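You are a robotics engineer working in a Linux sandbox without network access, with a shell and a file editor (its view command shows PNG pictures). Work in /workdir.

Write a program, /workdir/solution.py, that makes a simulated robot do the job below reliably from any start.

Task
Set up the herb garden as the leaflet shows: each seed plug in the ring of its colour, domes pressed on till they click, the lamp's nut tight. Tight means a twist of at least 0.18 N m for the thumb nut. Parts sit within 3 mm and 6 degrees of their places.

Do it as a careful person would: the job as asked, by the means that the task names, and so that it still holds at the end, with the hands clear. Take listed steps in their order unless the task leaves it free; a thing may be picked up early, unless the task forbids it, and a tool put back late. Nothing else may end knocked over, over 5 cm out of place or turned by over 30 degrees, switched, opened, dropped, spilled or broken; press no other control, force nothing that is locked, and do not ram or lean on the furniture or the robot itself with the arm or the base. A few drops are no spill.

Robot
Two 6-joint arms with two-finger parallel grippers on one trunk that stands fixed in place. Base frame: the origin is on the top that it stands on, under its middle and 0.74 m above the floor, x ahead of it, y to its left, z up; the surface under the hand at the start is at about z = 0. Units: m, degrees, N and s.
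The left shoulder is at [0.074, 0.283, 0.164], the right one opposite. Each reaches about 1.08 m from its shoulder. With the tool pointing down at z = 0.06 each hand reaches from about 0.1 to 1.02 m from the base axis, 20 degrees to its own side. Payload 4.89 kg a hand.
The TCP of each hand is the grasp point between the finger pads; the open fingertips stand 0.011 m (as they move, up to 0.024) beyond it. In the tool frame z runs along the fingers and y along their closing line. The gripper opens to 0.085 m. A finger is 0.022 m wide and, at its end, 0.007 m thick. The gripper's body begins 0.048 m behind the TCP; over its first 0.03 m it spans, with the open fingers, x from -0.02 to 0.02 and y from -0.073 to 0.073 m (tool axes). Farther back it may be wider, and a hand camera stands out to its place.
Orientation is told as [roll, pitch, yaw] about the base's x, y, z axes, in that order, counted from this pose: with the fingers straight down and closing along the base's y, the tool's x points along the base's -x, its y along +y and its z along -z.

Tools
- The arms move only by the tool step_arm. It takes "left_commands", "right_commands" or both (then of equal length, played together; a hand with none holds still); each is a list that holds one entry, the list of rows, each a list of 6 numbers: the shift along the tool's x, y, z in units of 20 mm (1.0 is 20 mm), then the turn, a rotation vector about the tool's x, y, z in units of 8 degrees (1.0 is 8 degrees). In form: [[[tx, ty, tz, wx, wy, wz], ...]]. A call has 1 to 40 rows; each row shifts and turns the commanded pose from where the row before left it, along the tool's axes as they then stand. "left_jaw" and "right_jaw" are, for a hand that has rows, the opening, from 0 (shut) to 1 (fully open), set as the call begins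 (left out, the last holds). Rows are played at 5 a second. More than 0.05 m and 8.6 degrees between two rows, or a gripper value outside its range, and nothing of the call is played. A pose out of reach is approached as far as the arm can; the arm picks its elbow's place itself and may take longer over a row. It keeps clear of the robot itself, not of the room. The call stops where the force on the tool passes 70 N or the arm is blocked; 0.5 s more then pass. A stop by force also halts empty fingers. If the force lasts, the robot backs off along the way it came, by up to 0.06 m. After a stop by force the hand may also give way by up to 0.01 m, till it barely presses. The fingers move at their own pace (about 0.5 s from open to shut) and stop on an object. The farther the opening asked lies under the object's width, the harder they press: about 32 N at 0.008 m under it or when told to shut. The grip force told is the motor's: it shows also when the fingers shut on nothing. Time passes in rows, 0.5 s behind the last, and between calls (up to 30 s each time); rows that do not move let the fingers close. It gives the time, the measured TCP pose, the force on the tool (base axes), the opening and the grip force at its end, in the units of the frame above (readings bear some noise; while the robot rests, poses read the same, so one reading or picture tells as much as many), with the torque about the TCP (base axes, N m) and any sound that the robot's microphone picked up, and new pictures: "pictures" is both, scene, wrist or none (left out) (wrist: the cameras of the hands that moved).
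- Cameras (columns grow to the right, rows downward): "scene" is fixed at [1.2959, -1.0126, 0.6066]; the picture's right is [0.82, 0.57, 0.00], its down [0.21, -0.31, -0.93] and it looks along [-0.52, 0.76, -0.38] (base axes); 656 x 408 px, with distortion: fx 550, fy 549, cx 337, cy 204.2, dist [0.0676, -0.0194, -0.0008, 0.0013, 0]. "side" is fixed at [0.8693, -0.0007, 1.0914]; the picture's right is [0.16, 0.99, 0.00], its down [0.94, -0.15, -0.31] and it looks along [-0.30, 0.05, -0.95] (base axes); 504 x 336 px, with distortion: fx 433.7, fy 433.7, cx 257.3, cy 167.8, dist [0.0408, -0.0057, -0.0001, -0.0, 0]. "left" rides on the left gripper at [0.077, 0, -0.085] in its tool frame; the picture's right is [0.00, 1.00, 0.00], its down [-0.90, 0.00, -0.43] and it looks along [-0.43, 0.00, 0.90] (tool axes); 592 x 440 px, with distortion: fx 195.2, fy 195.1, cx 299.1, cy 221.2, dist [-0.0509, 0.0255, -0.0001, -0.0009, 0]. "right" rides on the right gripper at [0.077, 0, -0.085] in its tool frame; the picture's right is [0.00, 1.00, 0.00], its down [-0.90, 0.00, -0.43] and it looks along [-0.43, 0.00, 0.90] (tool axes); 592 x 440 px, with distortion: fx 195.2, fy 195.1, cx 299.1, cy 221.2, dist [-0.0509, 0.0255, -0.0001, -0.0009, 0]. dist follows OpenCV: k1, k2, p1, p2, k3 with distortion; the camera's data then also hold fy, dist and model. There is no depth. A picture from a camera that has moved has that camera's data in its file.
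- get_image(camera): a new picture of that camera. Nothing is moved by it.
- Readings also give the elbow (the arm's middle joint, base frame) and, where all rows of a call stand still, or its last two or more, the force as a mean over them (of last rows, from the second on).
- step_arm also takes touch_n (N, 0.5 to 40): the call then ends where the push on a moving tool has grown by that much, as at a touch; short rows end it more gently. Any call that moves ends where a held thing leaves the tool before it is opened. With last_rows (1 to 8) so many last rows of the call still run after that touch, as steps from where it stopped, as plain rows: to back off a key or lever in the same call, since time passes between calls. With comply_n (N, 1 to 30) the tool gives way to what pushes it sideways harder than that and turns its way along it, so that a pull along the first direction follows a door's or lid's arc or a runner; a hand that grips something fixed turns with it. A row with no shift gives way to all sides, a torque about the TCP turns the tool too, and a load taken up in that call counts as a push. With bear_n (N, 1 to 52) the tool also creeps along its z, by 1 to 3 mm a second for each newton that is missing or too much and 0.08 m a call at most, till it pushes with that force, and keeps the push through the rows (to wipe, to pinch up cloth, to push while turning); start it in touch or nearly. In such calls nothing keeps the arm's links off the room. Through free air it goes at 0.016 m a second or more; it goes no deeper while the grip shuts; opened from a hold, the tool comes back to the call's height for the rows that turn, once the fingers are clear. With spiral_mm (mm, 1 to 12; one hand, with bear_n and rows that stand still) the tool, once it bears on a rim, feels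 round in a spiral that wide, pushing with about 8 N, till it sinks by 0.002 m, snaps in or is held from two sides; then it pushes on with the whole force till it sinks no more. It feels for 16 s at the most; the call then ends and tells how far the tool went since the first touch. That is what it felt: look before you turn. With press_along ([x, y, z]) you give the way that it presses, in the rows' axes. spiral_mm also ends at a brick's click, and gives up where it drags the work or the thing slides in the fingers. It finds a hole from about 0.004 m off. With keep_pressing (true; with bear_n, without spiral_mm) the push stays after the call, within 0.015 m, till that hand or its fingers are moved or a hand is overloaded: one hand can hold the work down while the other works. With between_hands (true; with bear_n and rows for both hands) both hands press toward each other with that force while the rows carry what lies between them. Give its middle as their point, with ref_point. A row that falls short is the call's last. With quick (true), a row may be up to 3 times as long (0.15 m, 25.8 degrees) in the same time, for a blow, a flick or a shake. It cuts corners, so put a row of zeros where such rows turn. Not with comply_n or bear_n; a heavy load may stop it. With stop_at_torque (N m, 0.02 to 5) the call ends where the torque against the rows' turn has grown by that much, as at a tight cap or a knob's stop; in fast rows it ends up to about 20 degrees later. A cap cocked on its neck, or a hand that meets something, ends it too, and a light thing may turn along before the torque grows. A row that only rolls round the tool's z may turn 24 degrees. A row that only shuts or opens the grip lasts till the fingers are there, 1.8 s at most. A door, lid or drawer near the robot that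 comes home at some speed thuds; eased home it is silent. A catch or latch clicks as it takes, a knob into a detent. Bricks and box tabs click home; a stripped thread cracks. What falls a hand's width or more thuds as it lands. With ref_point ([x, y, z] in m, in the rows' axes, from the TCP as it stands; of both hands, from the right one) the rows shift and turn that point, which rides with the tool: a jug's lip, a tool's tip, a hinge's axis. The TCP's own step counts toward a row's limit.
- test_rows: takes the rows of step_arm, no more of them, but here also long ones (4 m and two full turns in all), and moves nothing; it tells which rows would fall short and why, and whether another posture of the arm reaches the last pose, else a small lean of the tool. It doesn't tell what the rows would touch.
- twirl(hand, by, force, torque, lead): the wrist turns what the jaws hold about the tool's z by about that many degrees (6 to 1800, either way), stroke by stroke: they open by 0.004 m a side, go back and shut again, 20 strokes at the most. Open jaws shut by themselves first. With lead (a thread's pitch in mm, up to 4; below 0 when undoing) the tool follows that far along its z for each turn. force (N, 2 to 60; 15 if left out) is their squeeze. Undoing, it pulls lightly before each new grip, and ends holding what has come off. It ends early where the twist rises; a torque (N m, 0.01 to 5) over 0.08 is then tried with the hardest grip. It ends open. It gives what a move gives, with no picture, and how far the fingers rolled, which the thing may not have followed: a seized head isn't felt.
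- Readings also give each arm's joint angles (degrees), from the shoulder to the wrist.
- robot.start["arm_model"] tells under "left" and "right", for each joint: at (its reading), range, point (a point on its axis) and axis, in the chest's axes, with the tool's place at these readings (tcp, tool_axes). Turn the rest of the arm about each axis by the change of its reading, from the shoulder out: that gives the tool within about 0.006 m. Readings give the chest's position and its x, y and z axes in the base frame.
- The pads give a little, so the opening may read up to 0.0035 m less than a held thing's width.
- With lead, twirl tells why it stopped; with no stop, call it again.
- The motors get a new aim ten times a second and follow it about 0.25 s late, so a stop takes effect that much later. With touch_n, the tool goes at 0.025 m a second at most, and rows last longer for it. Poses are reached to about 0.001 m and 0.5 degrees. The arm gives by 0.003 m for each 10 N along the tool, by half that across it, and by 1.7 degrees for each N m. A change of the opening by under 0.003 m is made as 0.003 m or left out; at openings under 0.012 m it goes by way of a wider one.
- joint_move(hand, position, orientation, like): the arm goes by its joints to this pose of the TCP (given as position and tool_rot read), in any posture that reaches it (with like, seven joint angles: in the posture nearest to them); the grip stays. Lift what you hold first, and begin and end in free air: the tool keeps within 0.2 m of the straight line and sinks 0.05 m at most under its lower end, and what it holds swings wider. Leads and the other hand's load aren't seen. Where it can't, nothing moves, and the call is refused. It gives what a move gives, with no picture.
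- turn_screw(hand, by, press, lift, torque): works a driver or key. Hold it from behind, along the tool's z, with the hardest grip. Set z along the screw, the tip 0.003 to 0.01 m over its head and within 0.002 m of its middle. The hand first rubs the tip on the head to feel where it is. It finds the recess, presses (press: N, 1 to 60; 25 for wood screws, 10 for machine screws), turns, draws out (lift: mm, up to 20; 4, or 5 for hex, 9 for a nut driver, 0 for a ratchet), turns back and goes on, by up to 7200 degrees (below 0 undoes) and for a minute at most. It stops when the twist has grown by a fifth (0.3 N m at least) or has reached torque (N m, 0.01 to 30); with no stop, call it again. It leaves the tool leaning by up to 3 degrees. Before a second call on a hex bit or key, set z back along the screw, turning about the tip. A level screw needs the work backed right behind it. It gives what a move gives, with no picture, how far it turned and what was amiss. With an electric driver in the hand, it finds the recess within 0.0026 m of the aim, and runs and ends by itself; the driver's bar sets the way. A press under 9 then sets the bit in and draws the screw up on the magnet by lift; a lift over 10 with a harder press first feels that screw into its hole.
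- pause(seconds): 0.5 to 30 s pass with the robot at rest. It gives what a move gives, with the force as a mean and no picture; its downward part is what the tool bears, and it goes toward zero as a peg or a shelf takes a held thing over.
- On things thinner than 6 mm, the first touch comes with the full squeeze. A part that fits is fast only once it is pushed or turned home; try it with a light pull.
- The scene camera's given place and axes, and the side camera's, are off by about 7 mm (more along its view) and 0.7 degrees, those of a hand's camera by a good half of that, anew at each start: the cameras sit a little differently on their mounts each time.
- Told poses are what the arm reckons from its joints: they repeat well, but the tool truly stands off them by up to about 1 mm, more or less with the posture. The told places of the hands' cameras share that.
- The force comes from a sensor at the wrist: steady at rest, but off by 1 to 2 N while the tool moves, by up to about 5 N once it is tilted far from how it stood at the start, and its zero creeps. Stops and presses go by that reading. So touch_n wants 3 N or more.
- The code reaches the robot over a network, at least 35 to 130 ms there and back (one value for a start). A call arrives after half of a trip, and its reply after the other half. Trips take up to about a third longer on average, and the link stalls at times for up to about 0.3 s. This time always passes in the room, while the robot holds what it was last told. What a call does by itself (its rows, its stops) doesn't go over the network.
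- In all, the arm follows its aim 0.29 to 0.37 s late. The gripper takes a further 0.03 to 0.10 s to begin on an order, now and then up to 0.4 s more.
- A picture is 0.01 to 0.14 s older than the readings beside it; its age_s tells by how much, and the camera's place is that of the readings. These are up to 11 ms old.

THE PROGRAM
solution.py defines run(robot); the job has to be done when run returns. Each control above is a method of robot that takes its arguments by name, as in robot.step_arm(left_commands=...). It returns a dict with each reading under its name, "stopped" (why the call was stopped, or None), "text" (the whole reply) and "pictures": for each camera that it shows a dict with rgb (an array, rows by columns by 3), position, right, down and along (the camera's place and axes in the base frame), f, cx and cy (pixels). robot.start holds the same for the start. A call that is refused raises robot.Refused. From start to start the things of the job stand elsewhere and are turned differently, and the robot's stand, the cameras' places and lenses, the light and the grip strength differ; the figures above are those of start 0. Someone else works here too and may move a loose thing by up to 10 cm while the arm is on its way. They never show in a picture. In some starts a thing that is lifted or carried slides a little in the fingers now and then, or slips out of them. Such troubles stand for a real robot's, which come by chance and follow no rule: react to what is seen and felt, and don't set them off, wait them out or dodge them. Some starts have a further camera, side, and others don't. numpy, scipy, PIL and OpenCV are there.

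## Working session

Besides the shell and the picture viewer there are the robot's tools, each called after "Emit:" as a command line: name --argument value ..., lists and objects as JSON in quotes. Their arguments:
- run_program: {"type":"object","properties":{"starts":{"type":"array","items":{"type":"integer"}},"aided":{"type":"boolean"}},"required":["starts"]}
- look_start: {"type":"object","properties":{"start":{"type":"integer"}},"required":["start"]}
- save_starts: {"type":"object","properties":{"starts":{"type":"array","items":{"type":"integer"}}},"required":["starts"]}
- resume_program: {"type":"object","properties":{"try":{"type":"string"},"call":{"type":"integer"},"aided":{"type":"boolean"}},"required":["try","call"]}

Start 0 reads:
t: 0.0
left_position: [0.6808, 0.3493, 0.2771]
left_tool_rot: [0.0, 0.0, 0.0]
left_ft_force: [0.0, 0.0, 0.0]
left_moment: [0.0, 0.0, 0.0]
left_width: 0.0851
left_finger_force: 0.0
left_joint angles: [-5.9, 16.7, 0.0, 80.9, 97.6, 90.0, -5.9]
left_elbow: [0.182, 0.4258, 0.5709]
right_position: [0.5092, -0.2356, 0.3015]
right_tool_rot: [0.0, 0.0, 0.0]
right_ft_force: [0.0, 0.0, 0.0]
right_moment: [0.0, 0.0, 0.0]
right_width: 0.0851
right_finger_force: 0.1
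right_joint angles: [6.3, -3.1, 0.0, 99.7, 96.6, 90.0, 6.3]
right_elbow: [0.0369, -0.4159, 0.588]
chest position: [-0.0, 0.0001, 0.1642]
chest axes: [[1.0, 0.0, 0.0], [0.0, 1.0, 0.0], [0.0, 0.0, 1.0]]
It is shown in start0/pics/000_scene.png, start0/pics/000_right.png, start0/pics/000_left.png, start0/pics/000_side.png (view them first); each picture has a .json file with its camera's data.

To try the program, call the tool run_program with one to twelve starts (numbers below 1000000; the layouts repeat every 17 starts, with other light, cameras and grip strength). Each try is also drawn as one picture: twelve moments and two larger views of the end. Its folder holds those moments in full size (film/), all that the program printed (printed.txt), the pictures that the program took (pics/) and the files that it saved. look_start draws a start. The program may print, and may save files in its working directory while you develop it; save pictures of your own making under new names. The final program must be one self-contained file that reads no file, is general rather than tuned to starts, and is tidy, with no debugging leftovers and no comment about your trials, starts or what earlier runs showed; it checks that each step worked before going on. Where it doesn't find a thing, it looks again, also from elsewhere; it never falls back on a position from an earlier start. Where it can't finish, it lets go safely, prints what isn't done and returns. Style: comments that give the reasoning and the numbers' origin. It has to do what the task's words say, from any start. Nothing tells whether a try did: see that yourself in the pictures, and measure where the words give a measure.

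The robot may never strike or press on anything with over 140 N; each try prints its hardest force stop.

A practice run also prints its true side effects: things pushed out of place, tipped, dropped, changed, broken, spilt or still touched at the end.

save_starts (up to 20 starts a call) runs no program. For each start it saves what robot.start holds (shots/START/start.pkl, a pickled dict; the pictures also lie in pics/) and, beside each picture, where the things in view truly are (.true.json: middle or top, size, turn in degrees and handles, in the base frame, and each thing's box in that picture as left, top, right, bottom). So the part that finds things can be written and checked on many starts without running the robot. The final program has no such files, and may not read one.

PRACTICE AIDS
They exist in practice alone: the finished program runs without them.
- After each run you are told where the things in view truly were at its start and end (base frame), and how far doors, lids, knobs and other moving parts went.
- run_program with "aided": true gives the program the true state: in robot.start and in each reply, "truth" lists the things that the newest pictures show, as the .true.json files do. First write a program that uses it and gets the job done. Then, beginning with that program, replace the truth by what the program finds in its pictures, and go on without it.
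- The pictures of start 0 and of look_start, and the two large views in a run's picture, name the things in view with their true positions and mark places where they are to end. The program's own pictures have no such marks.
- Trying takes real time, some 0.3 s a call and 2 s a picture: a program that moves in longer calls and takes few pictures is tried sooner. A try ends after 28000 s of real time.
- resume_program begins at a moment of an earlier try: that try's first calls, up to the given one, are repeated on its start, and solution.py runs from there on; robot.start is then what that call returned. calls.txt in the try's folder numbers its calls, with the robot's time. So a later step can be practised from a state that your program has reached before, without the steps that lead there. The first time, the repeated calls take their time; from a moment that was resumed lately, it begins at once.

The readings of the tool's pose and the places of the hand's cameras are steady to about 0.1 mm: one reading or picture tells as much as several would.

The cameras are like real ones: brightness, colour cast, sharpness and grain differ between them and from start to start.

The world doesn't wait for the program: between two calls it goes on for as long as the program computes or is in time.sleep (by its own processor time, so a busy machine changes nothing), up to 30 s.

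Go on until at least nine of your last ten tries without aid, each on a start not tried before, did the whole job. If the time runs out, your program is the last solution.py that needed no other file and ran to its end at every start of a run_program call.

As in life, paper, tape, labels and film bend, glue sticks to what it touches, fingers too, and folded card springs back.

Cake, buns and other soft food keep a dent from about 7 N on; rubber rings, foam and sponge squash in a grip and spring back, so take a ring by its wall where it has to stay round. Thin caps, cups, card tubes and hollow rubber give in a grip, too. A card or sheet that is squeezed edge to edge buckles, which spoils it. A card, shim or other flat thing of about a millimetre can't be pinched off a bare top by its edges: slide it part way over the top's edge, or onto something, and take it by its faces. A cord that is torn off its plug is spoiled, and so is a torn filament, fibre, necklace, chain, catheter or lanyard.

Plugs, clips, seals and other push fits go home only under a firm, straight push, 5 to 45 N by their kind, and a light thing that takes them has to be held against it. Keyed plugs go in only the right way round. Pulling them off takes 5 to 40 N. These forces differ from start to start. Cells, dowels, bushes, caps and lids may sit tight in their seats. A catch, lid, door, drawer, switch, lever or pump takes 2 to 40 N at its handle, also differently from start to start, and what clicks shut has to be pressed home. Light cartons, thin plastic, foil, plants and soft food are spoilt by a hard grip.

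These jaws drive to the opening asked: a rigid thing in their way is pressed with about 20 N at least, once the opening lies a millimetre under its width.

```bash
cd /workdir; ls -laR . | head -60; cat start0/pics/*.json; nproc; free -g; python3 -c "import cv2, numpy, scipy, sys; print(cv2.__version__, numpy.__version__, scipy.__version__, sys.version)"
```

```text
.:
total 16
drwxr-xr-x  4 agent agent 4096 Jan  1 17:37 .
drwxr-xr-x 22 root  root  4096 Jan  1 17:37 ..
drwxr-xr-x  2 agent agent 4096 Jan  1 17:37 pics
drwxr-xr-x  3 agent agent 4096 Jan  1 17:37 start0

./pics:
total 8
drwxr-xr-x 2 agent agent 4096 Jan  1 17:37 .
drwxr-xr-x 4 agent agent 4096 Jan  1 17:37 ..

./start0:
total 12
drwxr-xr-x 3 agent agent 4096 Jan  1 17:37 .
drwxr-xr-x 4 agent agent 4096 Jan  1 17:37 ..
drwxr-xr-x 2 agent agent 4096 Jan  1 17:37 pics

./start0/pics:
total 1420
drwxr-xr-x 2 agent agent   4096 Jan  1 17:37 .
drwxr-xr-x 3 agent agent   4096 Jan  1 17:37 ..
-rw-r--r-- 1 agent agent    273 Jan  1  1970 000_left.json
-rw-r--r-- 1 agent agent 358115 Jan  1  1970 000_left.png
-rw-r--r-- 1 agent agent    276 Jan  1  1970 000_right.json
-rw-r--r-- 1 agent agent 334551 Jan  1  1970 000_right.png
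-rw-r--r-- 1 agent agent    276 Jan  1  1970 000_scene.json
-rw-r--r-- 1 agent agent 461241 Jan  1  1970 000_scene.png
-rw-r--r-- 1 agent agent    275 Jan  1  1970 000_side.json
-rw-r--r-- 1 agent agent 269173 Jan  1  1970 000_side.png
{"position": [0.6037, 0.3494, 0.3619], "right": [0.0019, 1.0, 0.0011], "down": [0.903, -0.0021, 0.4297], "along": [0.4297, 0.0002, -0.903], "f": 195.2, "cx": 299.1, "cy": 221.2, "fy": 195.1, "dist": [-0.0509, 0.0255, -0.0001, -0.0009, 0], "model": "radial", "age_s": 0.029}{"position": [0.4313, -0.2361, 0.3862], "right": [0.0017, 1.0, 0.0013], "down": [0.9027, -0.0021, 0.4302], "along": [0.4302, 0.0004, -0.9027], "f": 195.2, "cx": 299.1, "cy": 221.2, "fy": 195.1, "dist": [-0.0509, 0.0255, -0.0001, -0.0009, 0], "model": "radial", "age_s": 0.032}{"position": [1.2959, -1.0126, 0.6066], "right": [0.8246, 0.5658, 0.0], "down": [0.2138, -0.3116, -0.9258], "along": [-0.5238, 0.7634, -0.3779], "f": 550.0, "cx": 337.0, "cy": 204.2, "fy": 549.0, "dist": [0.0676, -0.0194, -0.0008, 0.0013, 0], "model": "radial", "age_s": 0.04}{"position": [0.8693, -0.0007, 1.0914], "right": [0.1613, 0.9869, 0.0], "down": [0.9397, -0.1536, -0.3057], "along": [-0.3017, 0.0493, -0.9521], "f": 433.7, "cx": 257.3, "cy": 167.8, "fy": 433.7, "dist": [0.0408, -0.0057, -0.0001, -0.0, 0], "model": "radial", "age_s": 0.068}2
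               total        used        free      shared  buff/cache   available
Mem:               3           0           3           0           0           3
Swap:              0           0           0
4.12.0 2.3.5 1.16.1 3.13.15 (main, Aug  5 2026, 12:25:43) [GCC 15.3.0]
```

View /workdir/start0/pics/000_scene.png

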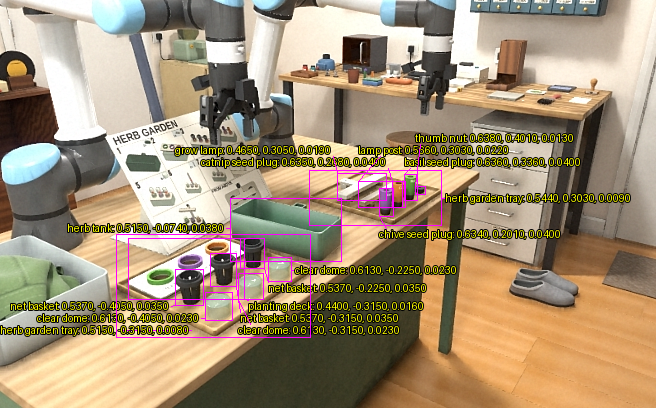

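View /workdir/start0/pics/000_right.png

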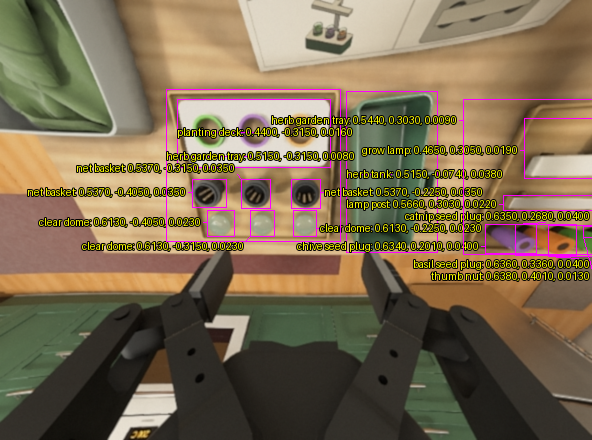

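View /workdir/start0/pics/000_left.png

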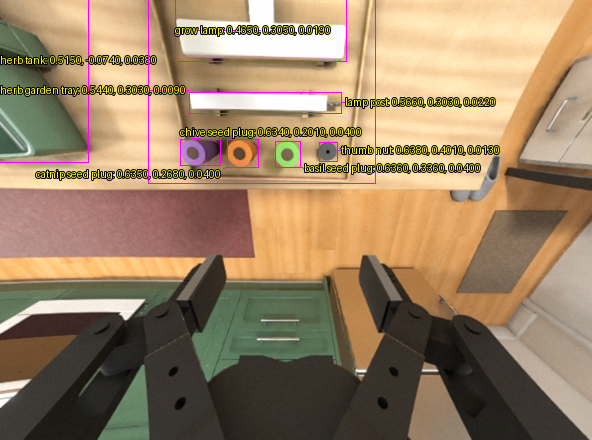

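View /workdir/start0/pics/000_side.png

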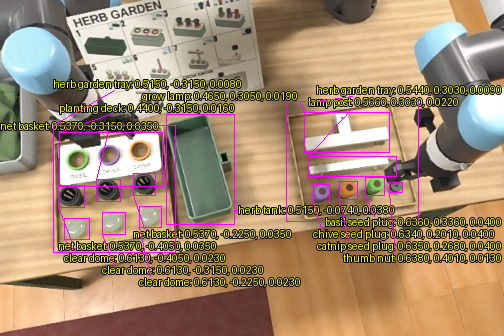

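Emit:
save_starts --starts '[0,1,2,3,4,5,6,7,8,9,10,11,12,13,14,15,16]'

```text
shots/0: start.pkl, pics/000_scene.true.json, pics/000_right.true.json, pics/000_left.true.json, pics/000_side.true.json
shots/1: start.pkl, pics/000_scene.true.json, pics/000_right.true.json, pics/000_left.true.json, pics/000_side.true.json
shots/2: start.pkl, pics/000_scene.true.json, pics/000_right.true.json, pics/000_left.true.json, pics/000_side.true.json
shots/3: start.pkl, pics/000_scene.true.json, pics/000_right.true.json, pics/000_left.true.json, pics/000_side.true.json
shots/4: start.pkl, pics/000_scene.true.json, pics/000_right.true.json, pics/000_left.true.json, pics/000_side.true.json
shots/5: start.pkl, pics/000_scene.true.json, pics/000_right.true.json, pics/000_left.true.json, pics/000_side.true.json
shots/6: start.pkl, pics/000_scene.true.json, pics/000_right.true.json, pics/000_left.true.json, pics/000_side.true.json
shots/7: start.pkl, pics/000_scene.true.json, pics/000_right.true.json, pics/000_left.true.json, pics/000_side.true.json
shots/8: start.pkl, pics/000_scene.true.json, pics/000_right.true.json, pics/000_left.true.json, pics/000_side.true.json
shots/9: start.pkl, pics/000_scene.true.json, pics/000_right.true.json, pics/000_left.true.json, pics/000_side.true.json
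shots/10: start.pkl, pics/000_scene.true.json, pics/000_right.true.json, pics/000_left.true.json, pics/000_side.true.json
shots/11: start.pkl, pics/000_scene.true.json, pics/000_right.true.json, pics/000_left.true.json, pics/000_side.true.json
shots/12: start.pkl, pics/000_scene.true.json, pics/000_right.true.json, pics/000_left.true.json, pics/000_side.true.json
shots/13: start.pkl, pics/000_scene.true.json, pics/000_right.true.json, pics/000_left.true.json, pics/000_side.true.json
shots/14: start.pkl, pics/000_scene.true.json, pics/000_right.true.json, pics/000_left.true.json, pics/000_side.true.json
shots/15: start.pkl, pics/000_scene.true.json, pics/000_right.true.json, pics/000_left.true.json, pics/000_side.true.json
shots/16: start.pkl, pics/000_scene.true.json, pics/000_right.true.json, pics/000_left.true.json, pics/000_side.true.json
```

```bash
cd /workdir; ls -la shots/0 shots/0/pics shots/1/pics; cat shots/0/pics/000_scene.true.json; echo; python3 -c "
import pickle
s=pickle.load(open('shots/0/start.pkl','rb'))
for k,v in s.items():
    if k=='pictures':
        for c,p in v.items(): print(c,{a:(b if a!='rgb' else b.shape) for a,b in p.items()})
    else: print(k,repr(v))
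"
```

```text
shots/0:
total 2824
drwxr-xr-x  3 agent agent    4096 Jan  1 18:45 .
drwxr-xr-x 19 agent agent    4096 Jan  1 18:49 ..
drwxr-xr-x  2 agent agent    4096 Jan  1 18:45 pics
-rw-r--r--  1 agent agent 2879263 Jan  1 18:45 start.pkl

shots/0/pics:
total 1396
drwxr-xr-x 2 agent agent   4096 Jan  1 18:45 .
drwxr-xr-x 3 agent agent   4096 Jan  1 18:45 ..
-rw-r--r-- 1 agent agent    273 Jan  1  1970 000_left.json
-rw-r--r-- 1 agent agent 360534 Jan  1  1970 000_left.png
-rw-r--r-- 1 agent agent   2542 Jan  1  1970 000_left.true.json
-rw-r--r-- 1 agent agent    276 Jan  1  1970 000_right.json
-rw-r--r-- 1 agent agent 316496 Jan  1  1970 000_right.png
-rw-r--r-- 1 agent agent   2775 Jan  1  1970 000_right.true.json
-rw-r--r-- 1 agent agent    276 Jan  1  1970 000_scene.json
-rw-r--r-- 1 agent agent 453034 Jan  1  1970 000_scene.png
-rw-r--r-- 1 agent agent   2779 Jan  1  1970 000_scene.true.json
-rw-r--r-- 1 agent agent    275 Jan  1  1970 000_side.json
-rw-r--r-- 1 agent agent 246477 Jan  1  1970 000_side.png
-rw-r--r-- 1 agent agent   2772 Jan  1  1970 000_side.true.json

shots/1/pics:
total 1504
drwxr-xr-x 2 agent agent   4096 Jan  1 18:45 .
drwxr-xr-x 3 agent agent   4096 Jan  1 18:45 ..
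-rw-r--r-- 1 agent agent    277 Jan  1  1970 000_left.json
-rw-r--r-- 1 agent agent 424807 Jan  1  1970 000_left.png
-rw-r--r-- 1 agent agent   2736 Jan  1  1970 000_left.true.json
-rw-r--r-- 1 agent agent    274 Jan  1  1970 000_right.json
-rw-r--r-- 1 agent agent 392122 Jan  1  1970 000_right.png
-rw-r--r-- 1 agent agent   2716 Jan  1  1970 000_right.true.json
-rw-r--r-- 1 agent agent    277 Jan  1  1970 000_scene.json
-rw-r--r-- 1 agent agent 413158 Jan  1  1970 000_scene.png
-rw-r--r-- 1 agent agent   2776 Jan  1  1970 000_scene.true.json
-rw-r--r-- 1 agent agent    276 Jan  1  1970 000_side.json
-rw-r--r-- 1 agent agent 263732 Jan  1  1970 000_side.png
-rw-r--r-- 1 agent agent   2774 Jan  1  1970 000_side.true.json
{"time_s": 0.0, "things": [{"name": "herb tank", "centre": [0.515, -0.074, 0.038], "size": [0.26, 0.133, 0.075], "yaw": 7.0, "tilt": 0, "foot_top_z": [0.0, 0.075], "box": [230, 198, 341, 261]}, {"name": "planting deck", "centre": [0.44, -0.315, 0.016], "size": [0.26, 0.11, 0.021], "yaw": 90.0, "tilt": 0, "foot_top_z": [0.005, 0.026], "box": [128, 238, 244, 299]}, {"name": "net basket", "centre": [0.537, -0.405, 0.035], "size": [0.052, 0.052, 0.059], "yaw": 90.0, "tilt": 0, "foot_top_z": [0.005, 0.064], "box": [175, 269, 203, 305]}, {"name": "basil seed plug", "centre": [0.636, 0.336, 0.04], "size": [0.035, 0.035, 0.07], "yaw": 89.0, "tilt": 0, "foot_top_z": [0.005, 0.075], "box": [404, 174, 417, 200]}, {"name": "net basket", "centre": [0.537, -0.315, 0.035], "size": [0.052, 0.052, 0.059], "yaw": 90.0, "tilt": 0, "foot_top_z": [0.005, 0.064], "box": [210, 253, 236, 286]}, {"name": "chive seed plug", "centre": [0.634, 0.201, 0.04], "size": [0.035, 0.035, 0.07], "yaw": 89.0, "tilt": 0, "foot_top_z": [0.005, 0.075], "box": [379, 188, 393, 216]}, {"name": "net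 basket", "centre": [0.537, -0.225, 0.035], "size": [0.052, 0.052, 0.059], "yaw": 90.0, "tilt": 0, "foot_top_z": [0.005, 0.064], "box": [240, 238, 264, 268]}, {"name": "catnip seed plug", "centre": [0.635, 0.268, 0.04], "size": [0.035, 0.035, 0.07], "yaw": 89.0, "tilt": 0, "foot_top_z": [0.005, 0.075], "box": [392, 181, 405, 207]}, {"name": "lamp post", "centre": [0.566, 0.303, 0.022], "size": [0.022, 0.014, 0.227], "yaw": 179.0, "tilt": 90, "foot_top_z": [0.015, 0.029], "box": [358, 181, 402, 207]}, {"name": "grow lamp", "centre": [0.465, 0.305, 0.019], "size": [0.22, 0.093, 0.028], "yaw": 89.0, "tilt": 0, "foot_top_z": [0.005, 0.033], "box": [337, 173, 386, 200]}, {"name": "clear dome", "centre": [0.613, -0.405, 0.023], "size": [0.048, 0.048, 0.036], "yaw": 90.0, "tilt": 0, "foot_top_z": [0.005, 0.041], "box": [205, 292, 232, 320]}, {"name": "clear dome", "centre": [0.613, -0.315, 0.023], "size": [0.048, 0.048, 0.036], "yaw": 90.0, "tilt": 0, "foot_top_z": [0.005, 0.041], "box": [238, 273, 263, 299]}, {"name": "clear dome", "centre": [0.613, -0.225, 0.023], "size": [0.048, 0.048, 0.036], "yaw": 90.0, "tilt": 0, "foot_top_z": [0.005, 0.041], "box": [268, 257, 291, 281]}, {"name": "thumb nut", "centre": [0.638, 0.401, 0.013], "size": [0.029, 0.029, 0.016], "yaw": 89.0, "tilt": 0, "foot_top_z": [0.005, 0.021], "box": [415, 186, 425, 194]}, {"name": "herb garden tray", "centre": [0.515, -0.315, 0.008], "size": [0.29, 0.29, 0.016], "yaw": 90.0, "tilt": 0, "foot_top_z": [0.0, 0.016], "box": [116, 234, 310, 337]}, {"name": "herb garden tray", "centre": [0.544, 0.303, 0.009], "size": [0.29, 0.29, 0.017], "yaw": 89.0, "tilt": 0, "foot_top_z": [0.0, 0.017], "box": [309, 170, 441, 225]}]}
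stopped None
text 't: 0.0\nleft_position: [0.6808, 0.3493, 0.2771]\nleft_tool_rot: [0.0, 0.0, 0.0]\nleft_ft_force: [0.0, 0.0, 0.0]\nleft_moment: [0.0, 0.0, 0.0]\nleft_width: 0.0851\nleft_finger_force: 0.0\nleft_joint angles: [-5.9, 16.7, 0.0, 80.9, 97.6, 90.0, -5.9]\nleft_elbow: [0.182, 0.4258, 0.5709]\nright_position: [0.5092, -0.2356, 0.3015]\nright_tool_rot: [0.0, 0.0, 0.0]\nright_ft_force: [0.0, 0.0, 0.0]\nright_moment: [0.0, 0.0, 0.0]\nright_width: 0.0851\nright_finger_force: 0.1\nright_joint angles: [6.3, -3.1, 0.0, 99.7, 96.6, 90.0, 6.3]\nright_elbow: [0.0369, -0.4159, 0.588]\nchest position: [-0.0, 0.0001, 0.1642]\nchest axes: [[1.0, 0.0, 0.0], [0.0, 1.0, 0.0], [0.0, 0.0, 1.0]]'
t 0.0
left_position [0.6808, 0.3493, 0.2771]
left_tool_rot [0.0, 0.0, 0.0]
left_ft_force [0.0, 0.0, 0.0]
left_moment [0.0, 0.0, 0.0]
left_width 0.0851
left_finger_force 0.0
left_joint angles [-5.9, 16.7, 0.0, 80.9, 97.6, 90.0, -5.9]
left_elbow [0.182, 0.4258, 0.5709]
right_position [0.5092, -0.2356, 0.3015]
right_tool_rot [0.0, 0.0, 0.0]
right_ft_force [0.0, 0.0, 0.0]
right_moment [0.0, 0.0, 0.0]
right_width 0.0851
right_finger_force 0.1
right_joint angles [6.3, -3.1, 0.0, 99.7, 96.6, 90.0, 6.3]
right_elbow [0.0369, -0.4159, 0.588]
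chest position [-0.0, 0.0001, 0.1642]
chest axes [[1.0, 0.0, 0.0], [0.0, 1.0, 0.0], [0.0, 0.0, 1.0]]
scene {'position': array([ 1.2959, -1.0126,  0.6066]), 'right': array([0.8246, 0.5658, 0.    ]), 'down': array([ 0.2138, -0.3116, -0.9258]), 'along': array([-0.5238,  0.7634, -0.3779]), 'f': 550.0, 'cx': 337.0, 'cy': 204.2, 'fy': 549.0, 'dist': array([ 0.0676, -0.0194, -0.0008,  0.0013,  0.    ]), 'model': 'radial', 'age_s': 0.04, 'rgb': (408, 656, 3)}
right {'position': array([ 0.4313, -0.2361,  0.3862]), 'right': array([0.0017, 1.    , 0.0013]), 'down': array([ 0.9027, -0.0021,  0.4302]), 'along': array([ 4.302e-01,  4.000e-04, -9.027e-01]), 'f': 195.2, 'cx': 299.1, 'cy': 221.2, 'fy': 195.1, 'dist': array([-0.0509,  0.0255, -0.0001, -0.0009,  0.    ]), 'model': 'radial', 'age_s': 0.032, 'rgb': (440, 592, 3)}
left {'position': array([0.6037, 0.3494, 0.3619]), 'right': array([0.0019, 1.    , 0.0011]), 'down': array([ 0.903 , -0.0021,  0.4297]), 'along': array([ 4.297e-01,  2.000e-04, -9.030e-01]), 'f': 195.2, 'cx': 299.1, 'cy': 221.2, 'fy': 195.1, 'dist': array([-0.0509,  0.0255, -0.0001, -0.0009,  0.    ]), 'model': 'radial', 'age_s': 0.029, 'rgb': (440, 592, 3)}
side {'position': array([ 8.6930e-01, -7.0000e-04,  1.0914e+00]), 'right': array([0.1613, 0.9869, 0.    ]), 'down': array([ 0.9397, -0.1536, -0.3057]), 'along': array([-0.3017,  0.0493, -0.9521]), 'f': 433.7, 'cx': 257.3, 'cy': 167.8, 'fy': 433.7, 'dist': array([ 0.0408, -0.0057, -0.0001, -0.    ,  0.    ]), 'model': 'radial', 'age_s': 0.068, 'rgb': (336, 504, 3)}
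arm_model {'left': {'at': [-5.87, 16.67, 0.0, 80.94, 97.59, 90.01, -5.89], 'range': [[-170.0, 170.0], [-95.0, 112.0], [0.0, 0.0], [2.0, 164.0], [-66.0, 273.0], [-170.0, 170.0], [-175.0, 175.0]], 'point': [[0.06, 0.42, 0.0], [0.0741, 0.2827, 0.0], [0.0741, 0.2827, 0.0], [0.182, 0.4255, 0.4072], [0.5685, 0.4653, 0.3552], [0.5815, 0.3389, 0.3552], [0.6809, 0.3492, 0.2552]], 'axis': [[0.0, 0.0, -1.0], [-0.1023, 0.9948, 0.0], [0.0, 0.0, 0.0], [-0.1023, 0.9948, 0.0], [0.1023, -0.9948, 0.0], [0.9948, 0.1023, -0.0004], [0.0005, -0.0002, 1.0]], 'slides': [False, False, False, False, False, False, False], 'tcp': [0.6809, 0.3492, 0.1131], 'tool_axes': [[-1.0, 0.0004, 0.0005], [0.0004, 1.0, 0.0002], [-0.0005, 0.0002, -1.0]]}, 'right': {'at': [6.28, -3.08, 0.0, 99.66, 96.6, 90.0, 6.3], 'range': [[-170.0, 170.0], [-95.0, 112.0], [0.0, 0.0], [2.0, 164.0], [-66.0, 273.0], [-170.0, 170.0], [-175.0, 175.0]], 'point': [[0.06, -0.42, 0.0], [0.0449, -0.2828, 0.0], [0.0449, -0.2828, 0.0], [0.0365, -0.4155, 0.4244], [0.4236, -0.3729, 0.3795], [0.4097, -0.2467, 0.3795], [0.5092, -0.2358, 0.2795]], 'axis': [[0.0, 0.0, 1.0], [-0.1094, 0.994, 0.0], [0.0, 0.0, 0.0], [-0.1094, 0.994, 0.0], [0.1094, -0.994, 0.0], [-0.994, -0.1094, -0.0003], [0.0003, 0.0001, -1.0]], 'slides': [False, False, False, False, False, False, False], 'tcp': [0.5092, -0.2357, 0.1375], 'tool_axes': [[-1.0, 0.0004, -0.0003], [0.0004, 1.0, 0.0001], [0.0003, 0.0001, -1.0]]}}
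```

```bash
cd /workdir; mkdir -p tmp; python3 -c "
import json,glob
for s in range(17):
    th={}
    print('--- start',s)
    t=json.load(open(f'shots/{s}/pics/000_scene.true.json'))
    for x in t['things']:
        print('  ',x['name'].ljust(18),x['centre'],x['size'],x['yaw'],x['tilt'],x['foot_top_z'], {k:v for k,v in x.items() if k not in ('name','centre','size','yaw','tilt','foot_top_z','box')} or '')
" > tmp/truth.txt; sed -n 1,90p tmp/truth.txt
python3 -c "
from PIL import Image
im=Image.open('shots/0/pics/000_side.png').crop((50,0,260,110)).resize((1470,770),Image.LANCZOS); im.save('tmp/a.png')
im=Image.open('shots/0/pics/000_scene.png').crop((100,100,290,250)).resize((1140,900),Image.LANCZOS); im.save('tmp/b.png')
"
```

```text
--- start 0
   herb tank          [0.515, -0.074, 0.038] [0.26, 0.133, 0.075] 7.0 0 [0.0, 0.075] 
   planting deck      [0.44, -0.315, 0.016] [0.26, 0.11, 0.021] 90.0 0 [0.005, 0.026] 
   net basket         [0.537, -0.405, 0.035] [0.052, 0.052, 0.059] 90.0 0 [0.005, 0.064] 
   basil seed plug    [0.636, 0.336, 0.04] [0.035, 0.035, 0.07] 89.0 0 [0.005, 0.075] 
   net basket         [0.537, -0.315, 0.035] [0.052, 0.052, 0.059] 90.0 0 [0.005, 0.064] 
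   chive seed plug    [0.634, 0.201, 0.04] [0.035, 0.035, 0.07] 89.0 0 [0.005, 0.075] 
   net basket         [0.537, -0.225, 0.035] [0.052, 0.052, 0.059] 90.0 0 [0.005, 0.064] 
   catnip seed plug   [0.635, 0.268, 0.04] [0.035, 0.035, 0.07] 89.0 0 [0.005, 0.075] 
   lamp post          [0.566, 0.303, 0.022] [0.022, 0.014, 0.227] 179.0 90 [0.015, 0.029] 
   grow lamp          [0.465, 0.305, 0.019] [0.22, 0.093, 0.028] 89.0 0 [0.005, 0.033] 
   clear dome         [0.613, -0.405, 0.023] [0.048, 0.048, 0.036] 90.0 0 [0.005, 0.041] 
   clear dome         [0.613, -0.315, 0.023] [0.048, 0.048, 0.036] 90.0 0 [0.005, 0.041] 
   clear dome         [0.613, -0.225, 0.023] [0.048, 0.048, 0.036] 90.0 0 [0.005, 0.041] 
   thumb nut          [0.638, 0.401, 0.013] [0.029, 0.029, 0.016] 89.0 0 [0.005, 0.021] 
   herb garden tray   [0.515, -0.315, 0.008] [0.29, 0.29, 0.016] 90.0 0 [0.0, 0.016] 
   herb garden tray   [0.544, 0.303, 0.009] [0.29, 0.29, 0.017] 89.0 0 [0.0, 0.017] 
--- start 1
   herb tank          [0.528, -0.111, 0.038] [0.26, 0.133, 0.075] 166.0 0 [0.0, 0.075] 
   planting deck      [0.448, -0.425, 0.016] [0.26, 0.11, 0.021] 96.0 0 [0.005, 0.026] 
   net basket         [0.554, -0.504, 0.035] [0.052, 0.052, 0.059] 96.0 0 [0.005, 0.064] 
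   basil seed plug    [0.629, 0.232, 0.04] [0.035, 0.035, 0.07] 91.0 0 [0.005, 0.075] 
   net basket         [0.545, -0.415, 0.035] [0.052, 0.052, 0.059] 96.0 0 [0.005, 0.064] 
   chive seed plug    [0.631, 0.097, 0.04] [0.035, 0.035, 0.07] 91.0 0 [0.005, 0.075] 
   net basket         [0.535, -0.326, 0.035] [0.052, 0.052, 0.059] 96.0 0 [0.005, 0.064] 
   catnip seed plug   [0.63, 0.164, 0.04] [0.035, 0.035, 0.07] 91.0 0 [0.005, 0.075] 
   lamp post          [0.56, 0.197, 0.022] [0.022, 0.014, 0.227] -179.0 90 [0.015, 0.029] 
   grow lamp          [0.459, 0.196, 0.019] [0.22, 0.093, 0.028] 91.0 0 [0.005, 0.033] 
   clear dome         [0.63, -0.496, 0.023] [0.048, 0.048, 0.036] 96.0 0 [0.005, 0.041] 
   clear dome         [0.62, -0.407, 0.023] [0.048, 0.048, 0.036] 96.0 0 [0.005, 0.041] 
   clear dome         [0.61, -0.318, 0.023] [0.048, 0.048, 0.036] 96.0 0 [0.005, 0.041] 
   thumb nut          [0.629, 0.297, 0.013] [0.029, 0.029, 0.016] 91.0 0 [0.005, 0.021] 
   herb garden tray   [0.523, -0.417, 0.008] [0.29, 0.29, 0.016] 96.0 0 [0.0, 0.016] 
   herb garden tray   [0.538, 0.196, 0.009] [0.29, 0.29, 0.017] 91.0 0 [0.0, 0.017] 
--- start 2
   herb tank          [0.463, -0.093, 0.038] [0.26, 0.133, 0.075] -33.0 0 [0.0, 0.075] 
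   planting deck      [0.386, -0.408, 0.016] [0.26, 0.11, 0.021] 89.0 0 [0.005, 0.026] 
   net basket         [0.481, -0.5, 0.035] [0.052, 0.052, 0.059] 89.0 0 [0.005, 0.064] 
   basil seed plug    [0.568, 0.238, 0.04] [0.035, 0.035, 0.07] 87.0 0 [0.005, 0.075] 
   net basket         [0.483, -0.41, 0.035] [0.052, 0.052, 0.059] 89.0 0 [0.005, 0.064] 
   chive seed plug    [0.56, 0.103, 0.04] [0.035, 0.035, 0.07] 87.0 0 [0.005, 0.075] 
   net basket         [0.486, -0.321, 0.035] [0.052, 0.052, 0.059] 89.0 0 [0.005, 0.064] 
   catnip seed plug   [0.564, 0.17, 0.04] [0.035, 0.035, 0.07] 87.0 0 [0.005, 0.075] 
   lamp post          [0.496, 0.207, 0.022] [0.022, 0.014, 0.227] 177.0 90 [0.015, 0.029] 
   grow lamp          [0.396, 0.213, 0.019] [0.22, 0.093, 0.028] 87.0 0 [0.005, 0.033] 
   clear dome         [0.557, -0.502, 0.023] [0.048, 0.048, 0.036] 89.0 0 [0.005, 0.041] 
   clear dome         [0.559, -0.412, 0.023] [0.048, 0.048, 0.036] 89.0 0 [0.005, 0.041] 
   clear dome         [0.562, -0.323, 0.023] [0.048, 0.048, 0.036] 89.0 0 [0.005, 0.041] 
   thumb nut          [0.572, 0.303, 0.013] [0.029, 0.029, 0.016] 87.0 0 [0.005, 0.021] 
   herb garden tray   [0.461, -0.41, 0.008] [0.29, 0.29, 0.016] 89.0 0 [0.0, 0.016] 
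   herb garden tray   [0.474, 0.208, 0.009] [0.29, 0.29, 0.017] 87.0 0 [0.0, 0.017] 
--- start 3
   herb tank          [0.512, -0.121, 0.038] [0.26, 0.133, 0.075] 90.0 0 [0.0, 0.075] 
   planting deck      [0.435, -0.431, 0.016] [0.26, 0.11, 0.021] 92.0 0 [0.005, 0.026] 
   net basket         [0.535, -0.517, 0.035] [0.052, 0.052, 0.059] 92.0 0 [0.005, 0.064] 
   basil seed plug    [0.618, 0.244, 0.04] [0.035, 0.035, 0.07] 89.0 0 [0.005, 0.075] 
   net basket         [0.532, -0.428, 0.035] [0.052, 0.052, 0.059] 92.0 0 [0.005, 0.064] 
   chive seed plug    [0.615, 0.109, 0.04] [0.035, 0.035, 0.07] 89.0 0 [0.005, 0.075] 
   net basket         [0.529, -0.338, 0.035] [0.052, 0.052, 0.059] 92.0 0 [0.005, 0.064] 
   catnip seed plug   [0.616, 0.176, 0.04] [0.035, 0.035, 0.07] 89.0 0 [0.005, 0.075] 
   lamp post          [0.547, 0.211, 0.022] [0.022, 0.014, 0.227] 179.0 90 [0.015, 0.029] 
   grow lamp          [0.447, 0.212, 0.019] [0.22, 0.093, 0.028] 89.0 0 [0.005, 0.033] 
   clear dome         [0.611, -0.515, 0.023] [0.048, 0.048, 0.036] 92.0 0 [0.005, 0.041] 
   clear dome         [0.608, -0.425, 0.023] [0.048, 0.048, 0.036] 92.0 0 [0.005, 0.041] 
   clear dome         [0.605, -0.336, 0.023] [0.048, 0.048, 0.036] 92.0 0 [0.005, 0.041] 
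   thumb nut          [0.619, 0.309, 0.013] [0.029, 0.029, 0.016] 89.0 0 [0.005, 0.021] 
   herb garden tray   [0.51, -0.428, 0.008] [0.29, 0.29, 0.016] 92.0 0 [0.0, 0.016] 
   herb garden tray   [0.525, 0.211, 0.009] [0.29, 0.29, 0.017] 89.0 0 [0.0, 0.017] 
--- start 4
   herb tank          [0.532, -0.114, 0.038] [0.26, 0.133, 0.075] -158.0 0 [0.0, 0.075] 
   planting deck      [0.453, -0.406, 0.016] [0.26, 0.11, 0.021] 83.0 0 [0.005, 0.026] 
   net basket         [0.538, -0.507, 0.035] [0.052, 0.052, 0.059] 83.0 0 [0.005, 0.064] 
   basil seed plug    [0.634, 0.264, 0.04] [0.035, 0.035, 0.07] 88.0 0 [0.005, 0.075] 
   net basket         [0.55, -0.418, 0.035] [0.052, 0.052, 0.059] 83.0 0 [0.005, 0.064] 
   chive seed plug    [0.628, 0.129, 0.04] [0.035, 0.035, 0.07] 88.0 0 [0.005, 0.075] 
   net basket         [0.561, -0.33, 0.035] [0.052, 0.052, 0.059] 83.0 0 [0.005, 0.064] 
   catnip seed plug   [0.631, 0.196, 0.04] [0.035, 0.035, 0.07] 88.0 0 [0.005, 0.075] 
   lamp post          [0.562, 0.232, 0.022] [0.022, 0.014, 0.227] 178.0 90 [0.015, 0.029] 
   grow lamp          [0.462, 0.236, 0.019] [0.22, 0.093, 0.028] 88.0 0 [0.005, 0.033] 
   clear dome         [0.614, -0.517, 0.023] [0.048, 0.048, 0.036] 83.0 0 [0.005, 0.041] 
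   clear dome         [0.625, -0.428, 0.023] [0.048, 0.048, 0.036] 83.0 0 [0.005, 0.041] 
   clear dome         [0.636, -0.339, 0.023] [0.048, 0.048, 0.036] 83.0 0 [0.005, 0.041] 
   thumb nut          [0.636, 0.329, 0.013] [0.029, 0.029, 0.016] 88.0 0 [0.005, 0.021] 
   herb garden tray   [0.54, 0.233, 0.009] [0.29, 0.29, 0.017] 88.0 0 [0.0, 0.017] 
   herb garden tray   [0.528, -0.416, 0.008] [0.29, 0.29, 0.016] 83.0 0 [0.0, 0.016] 
--- start 5
   herb tank          [0.518, -0.142, 0.038] [0.26, 0.133, 0.075] 7.0 0 [0.0, 0.075] 
   planting deck      [0.433, -0.432, 0.016] [0.26, 0.11, 0.021] 92.0 0 [0.005, 0.026] 
   net basket         [0.533, -0.519, 0.035] [0.052, 0.052, 0.059] 92.0 0 [0.005, 0.064] 
   basil seed plug    [0.634, 0.262, 0.04] [0.035, 0.035, 0.07] 90.0 0 [0.005, 0.075] 
```

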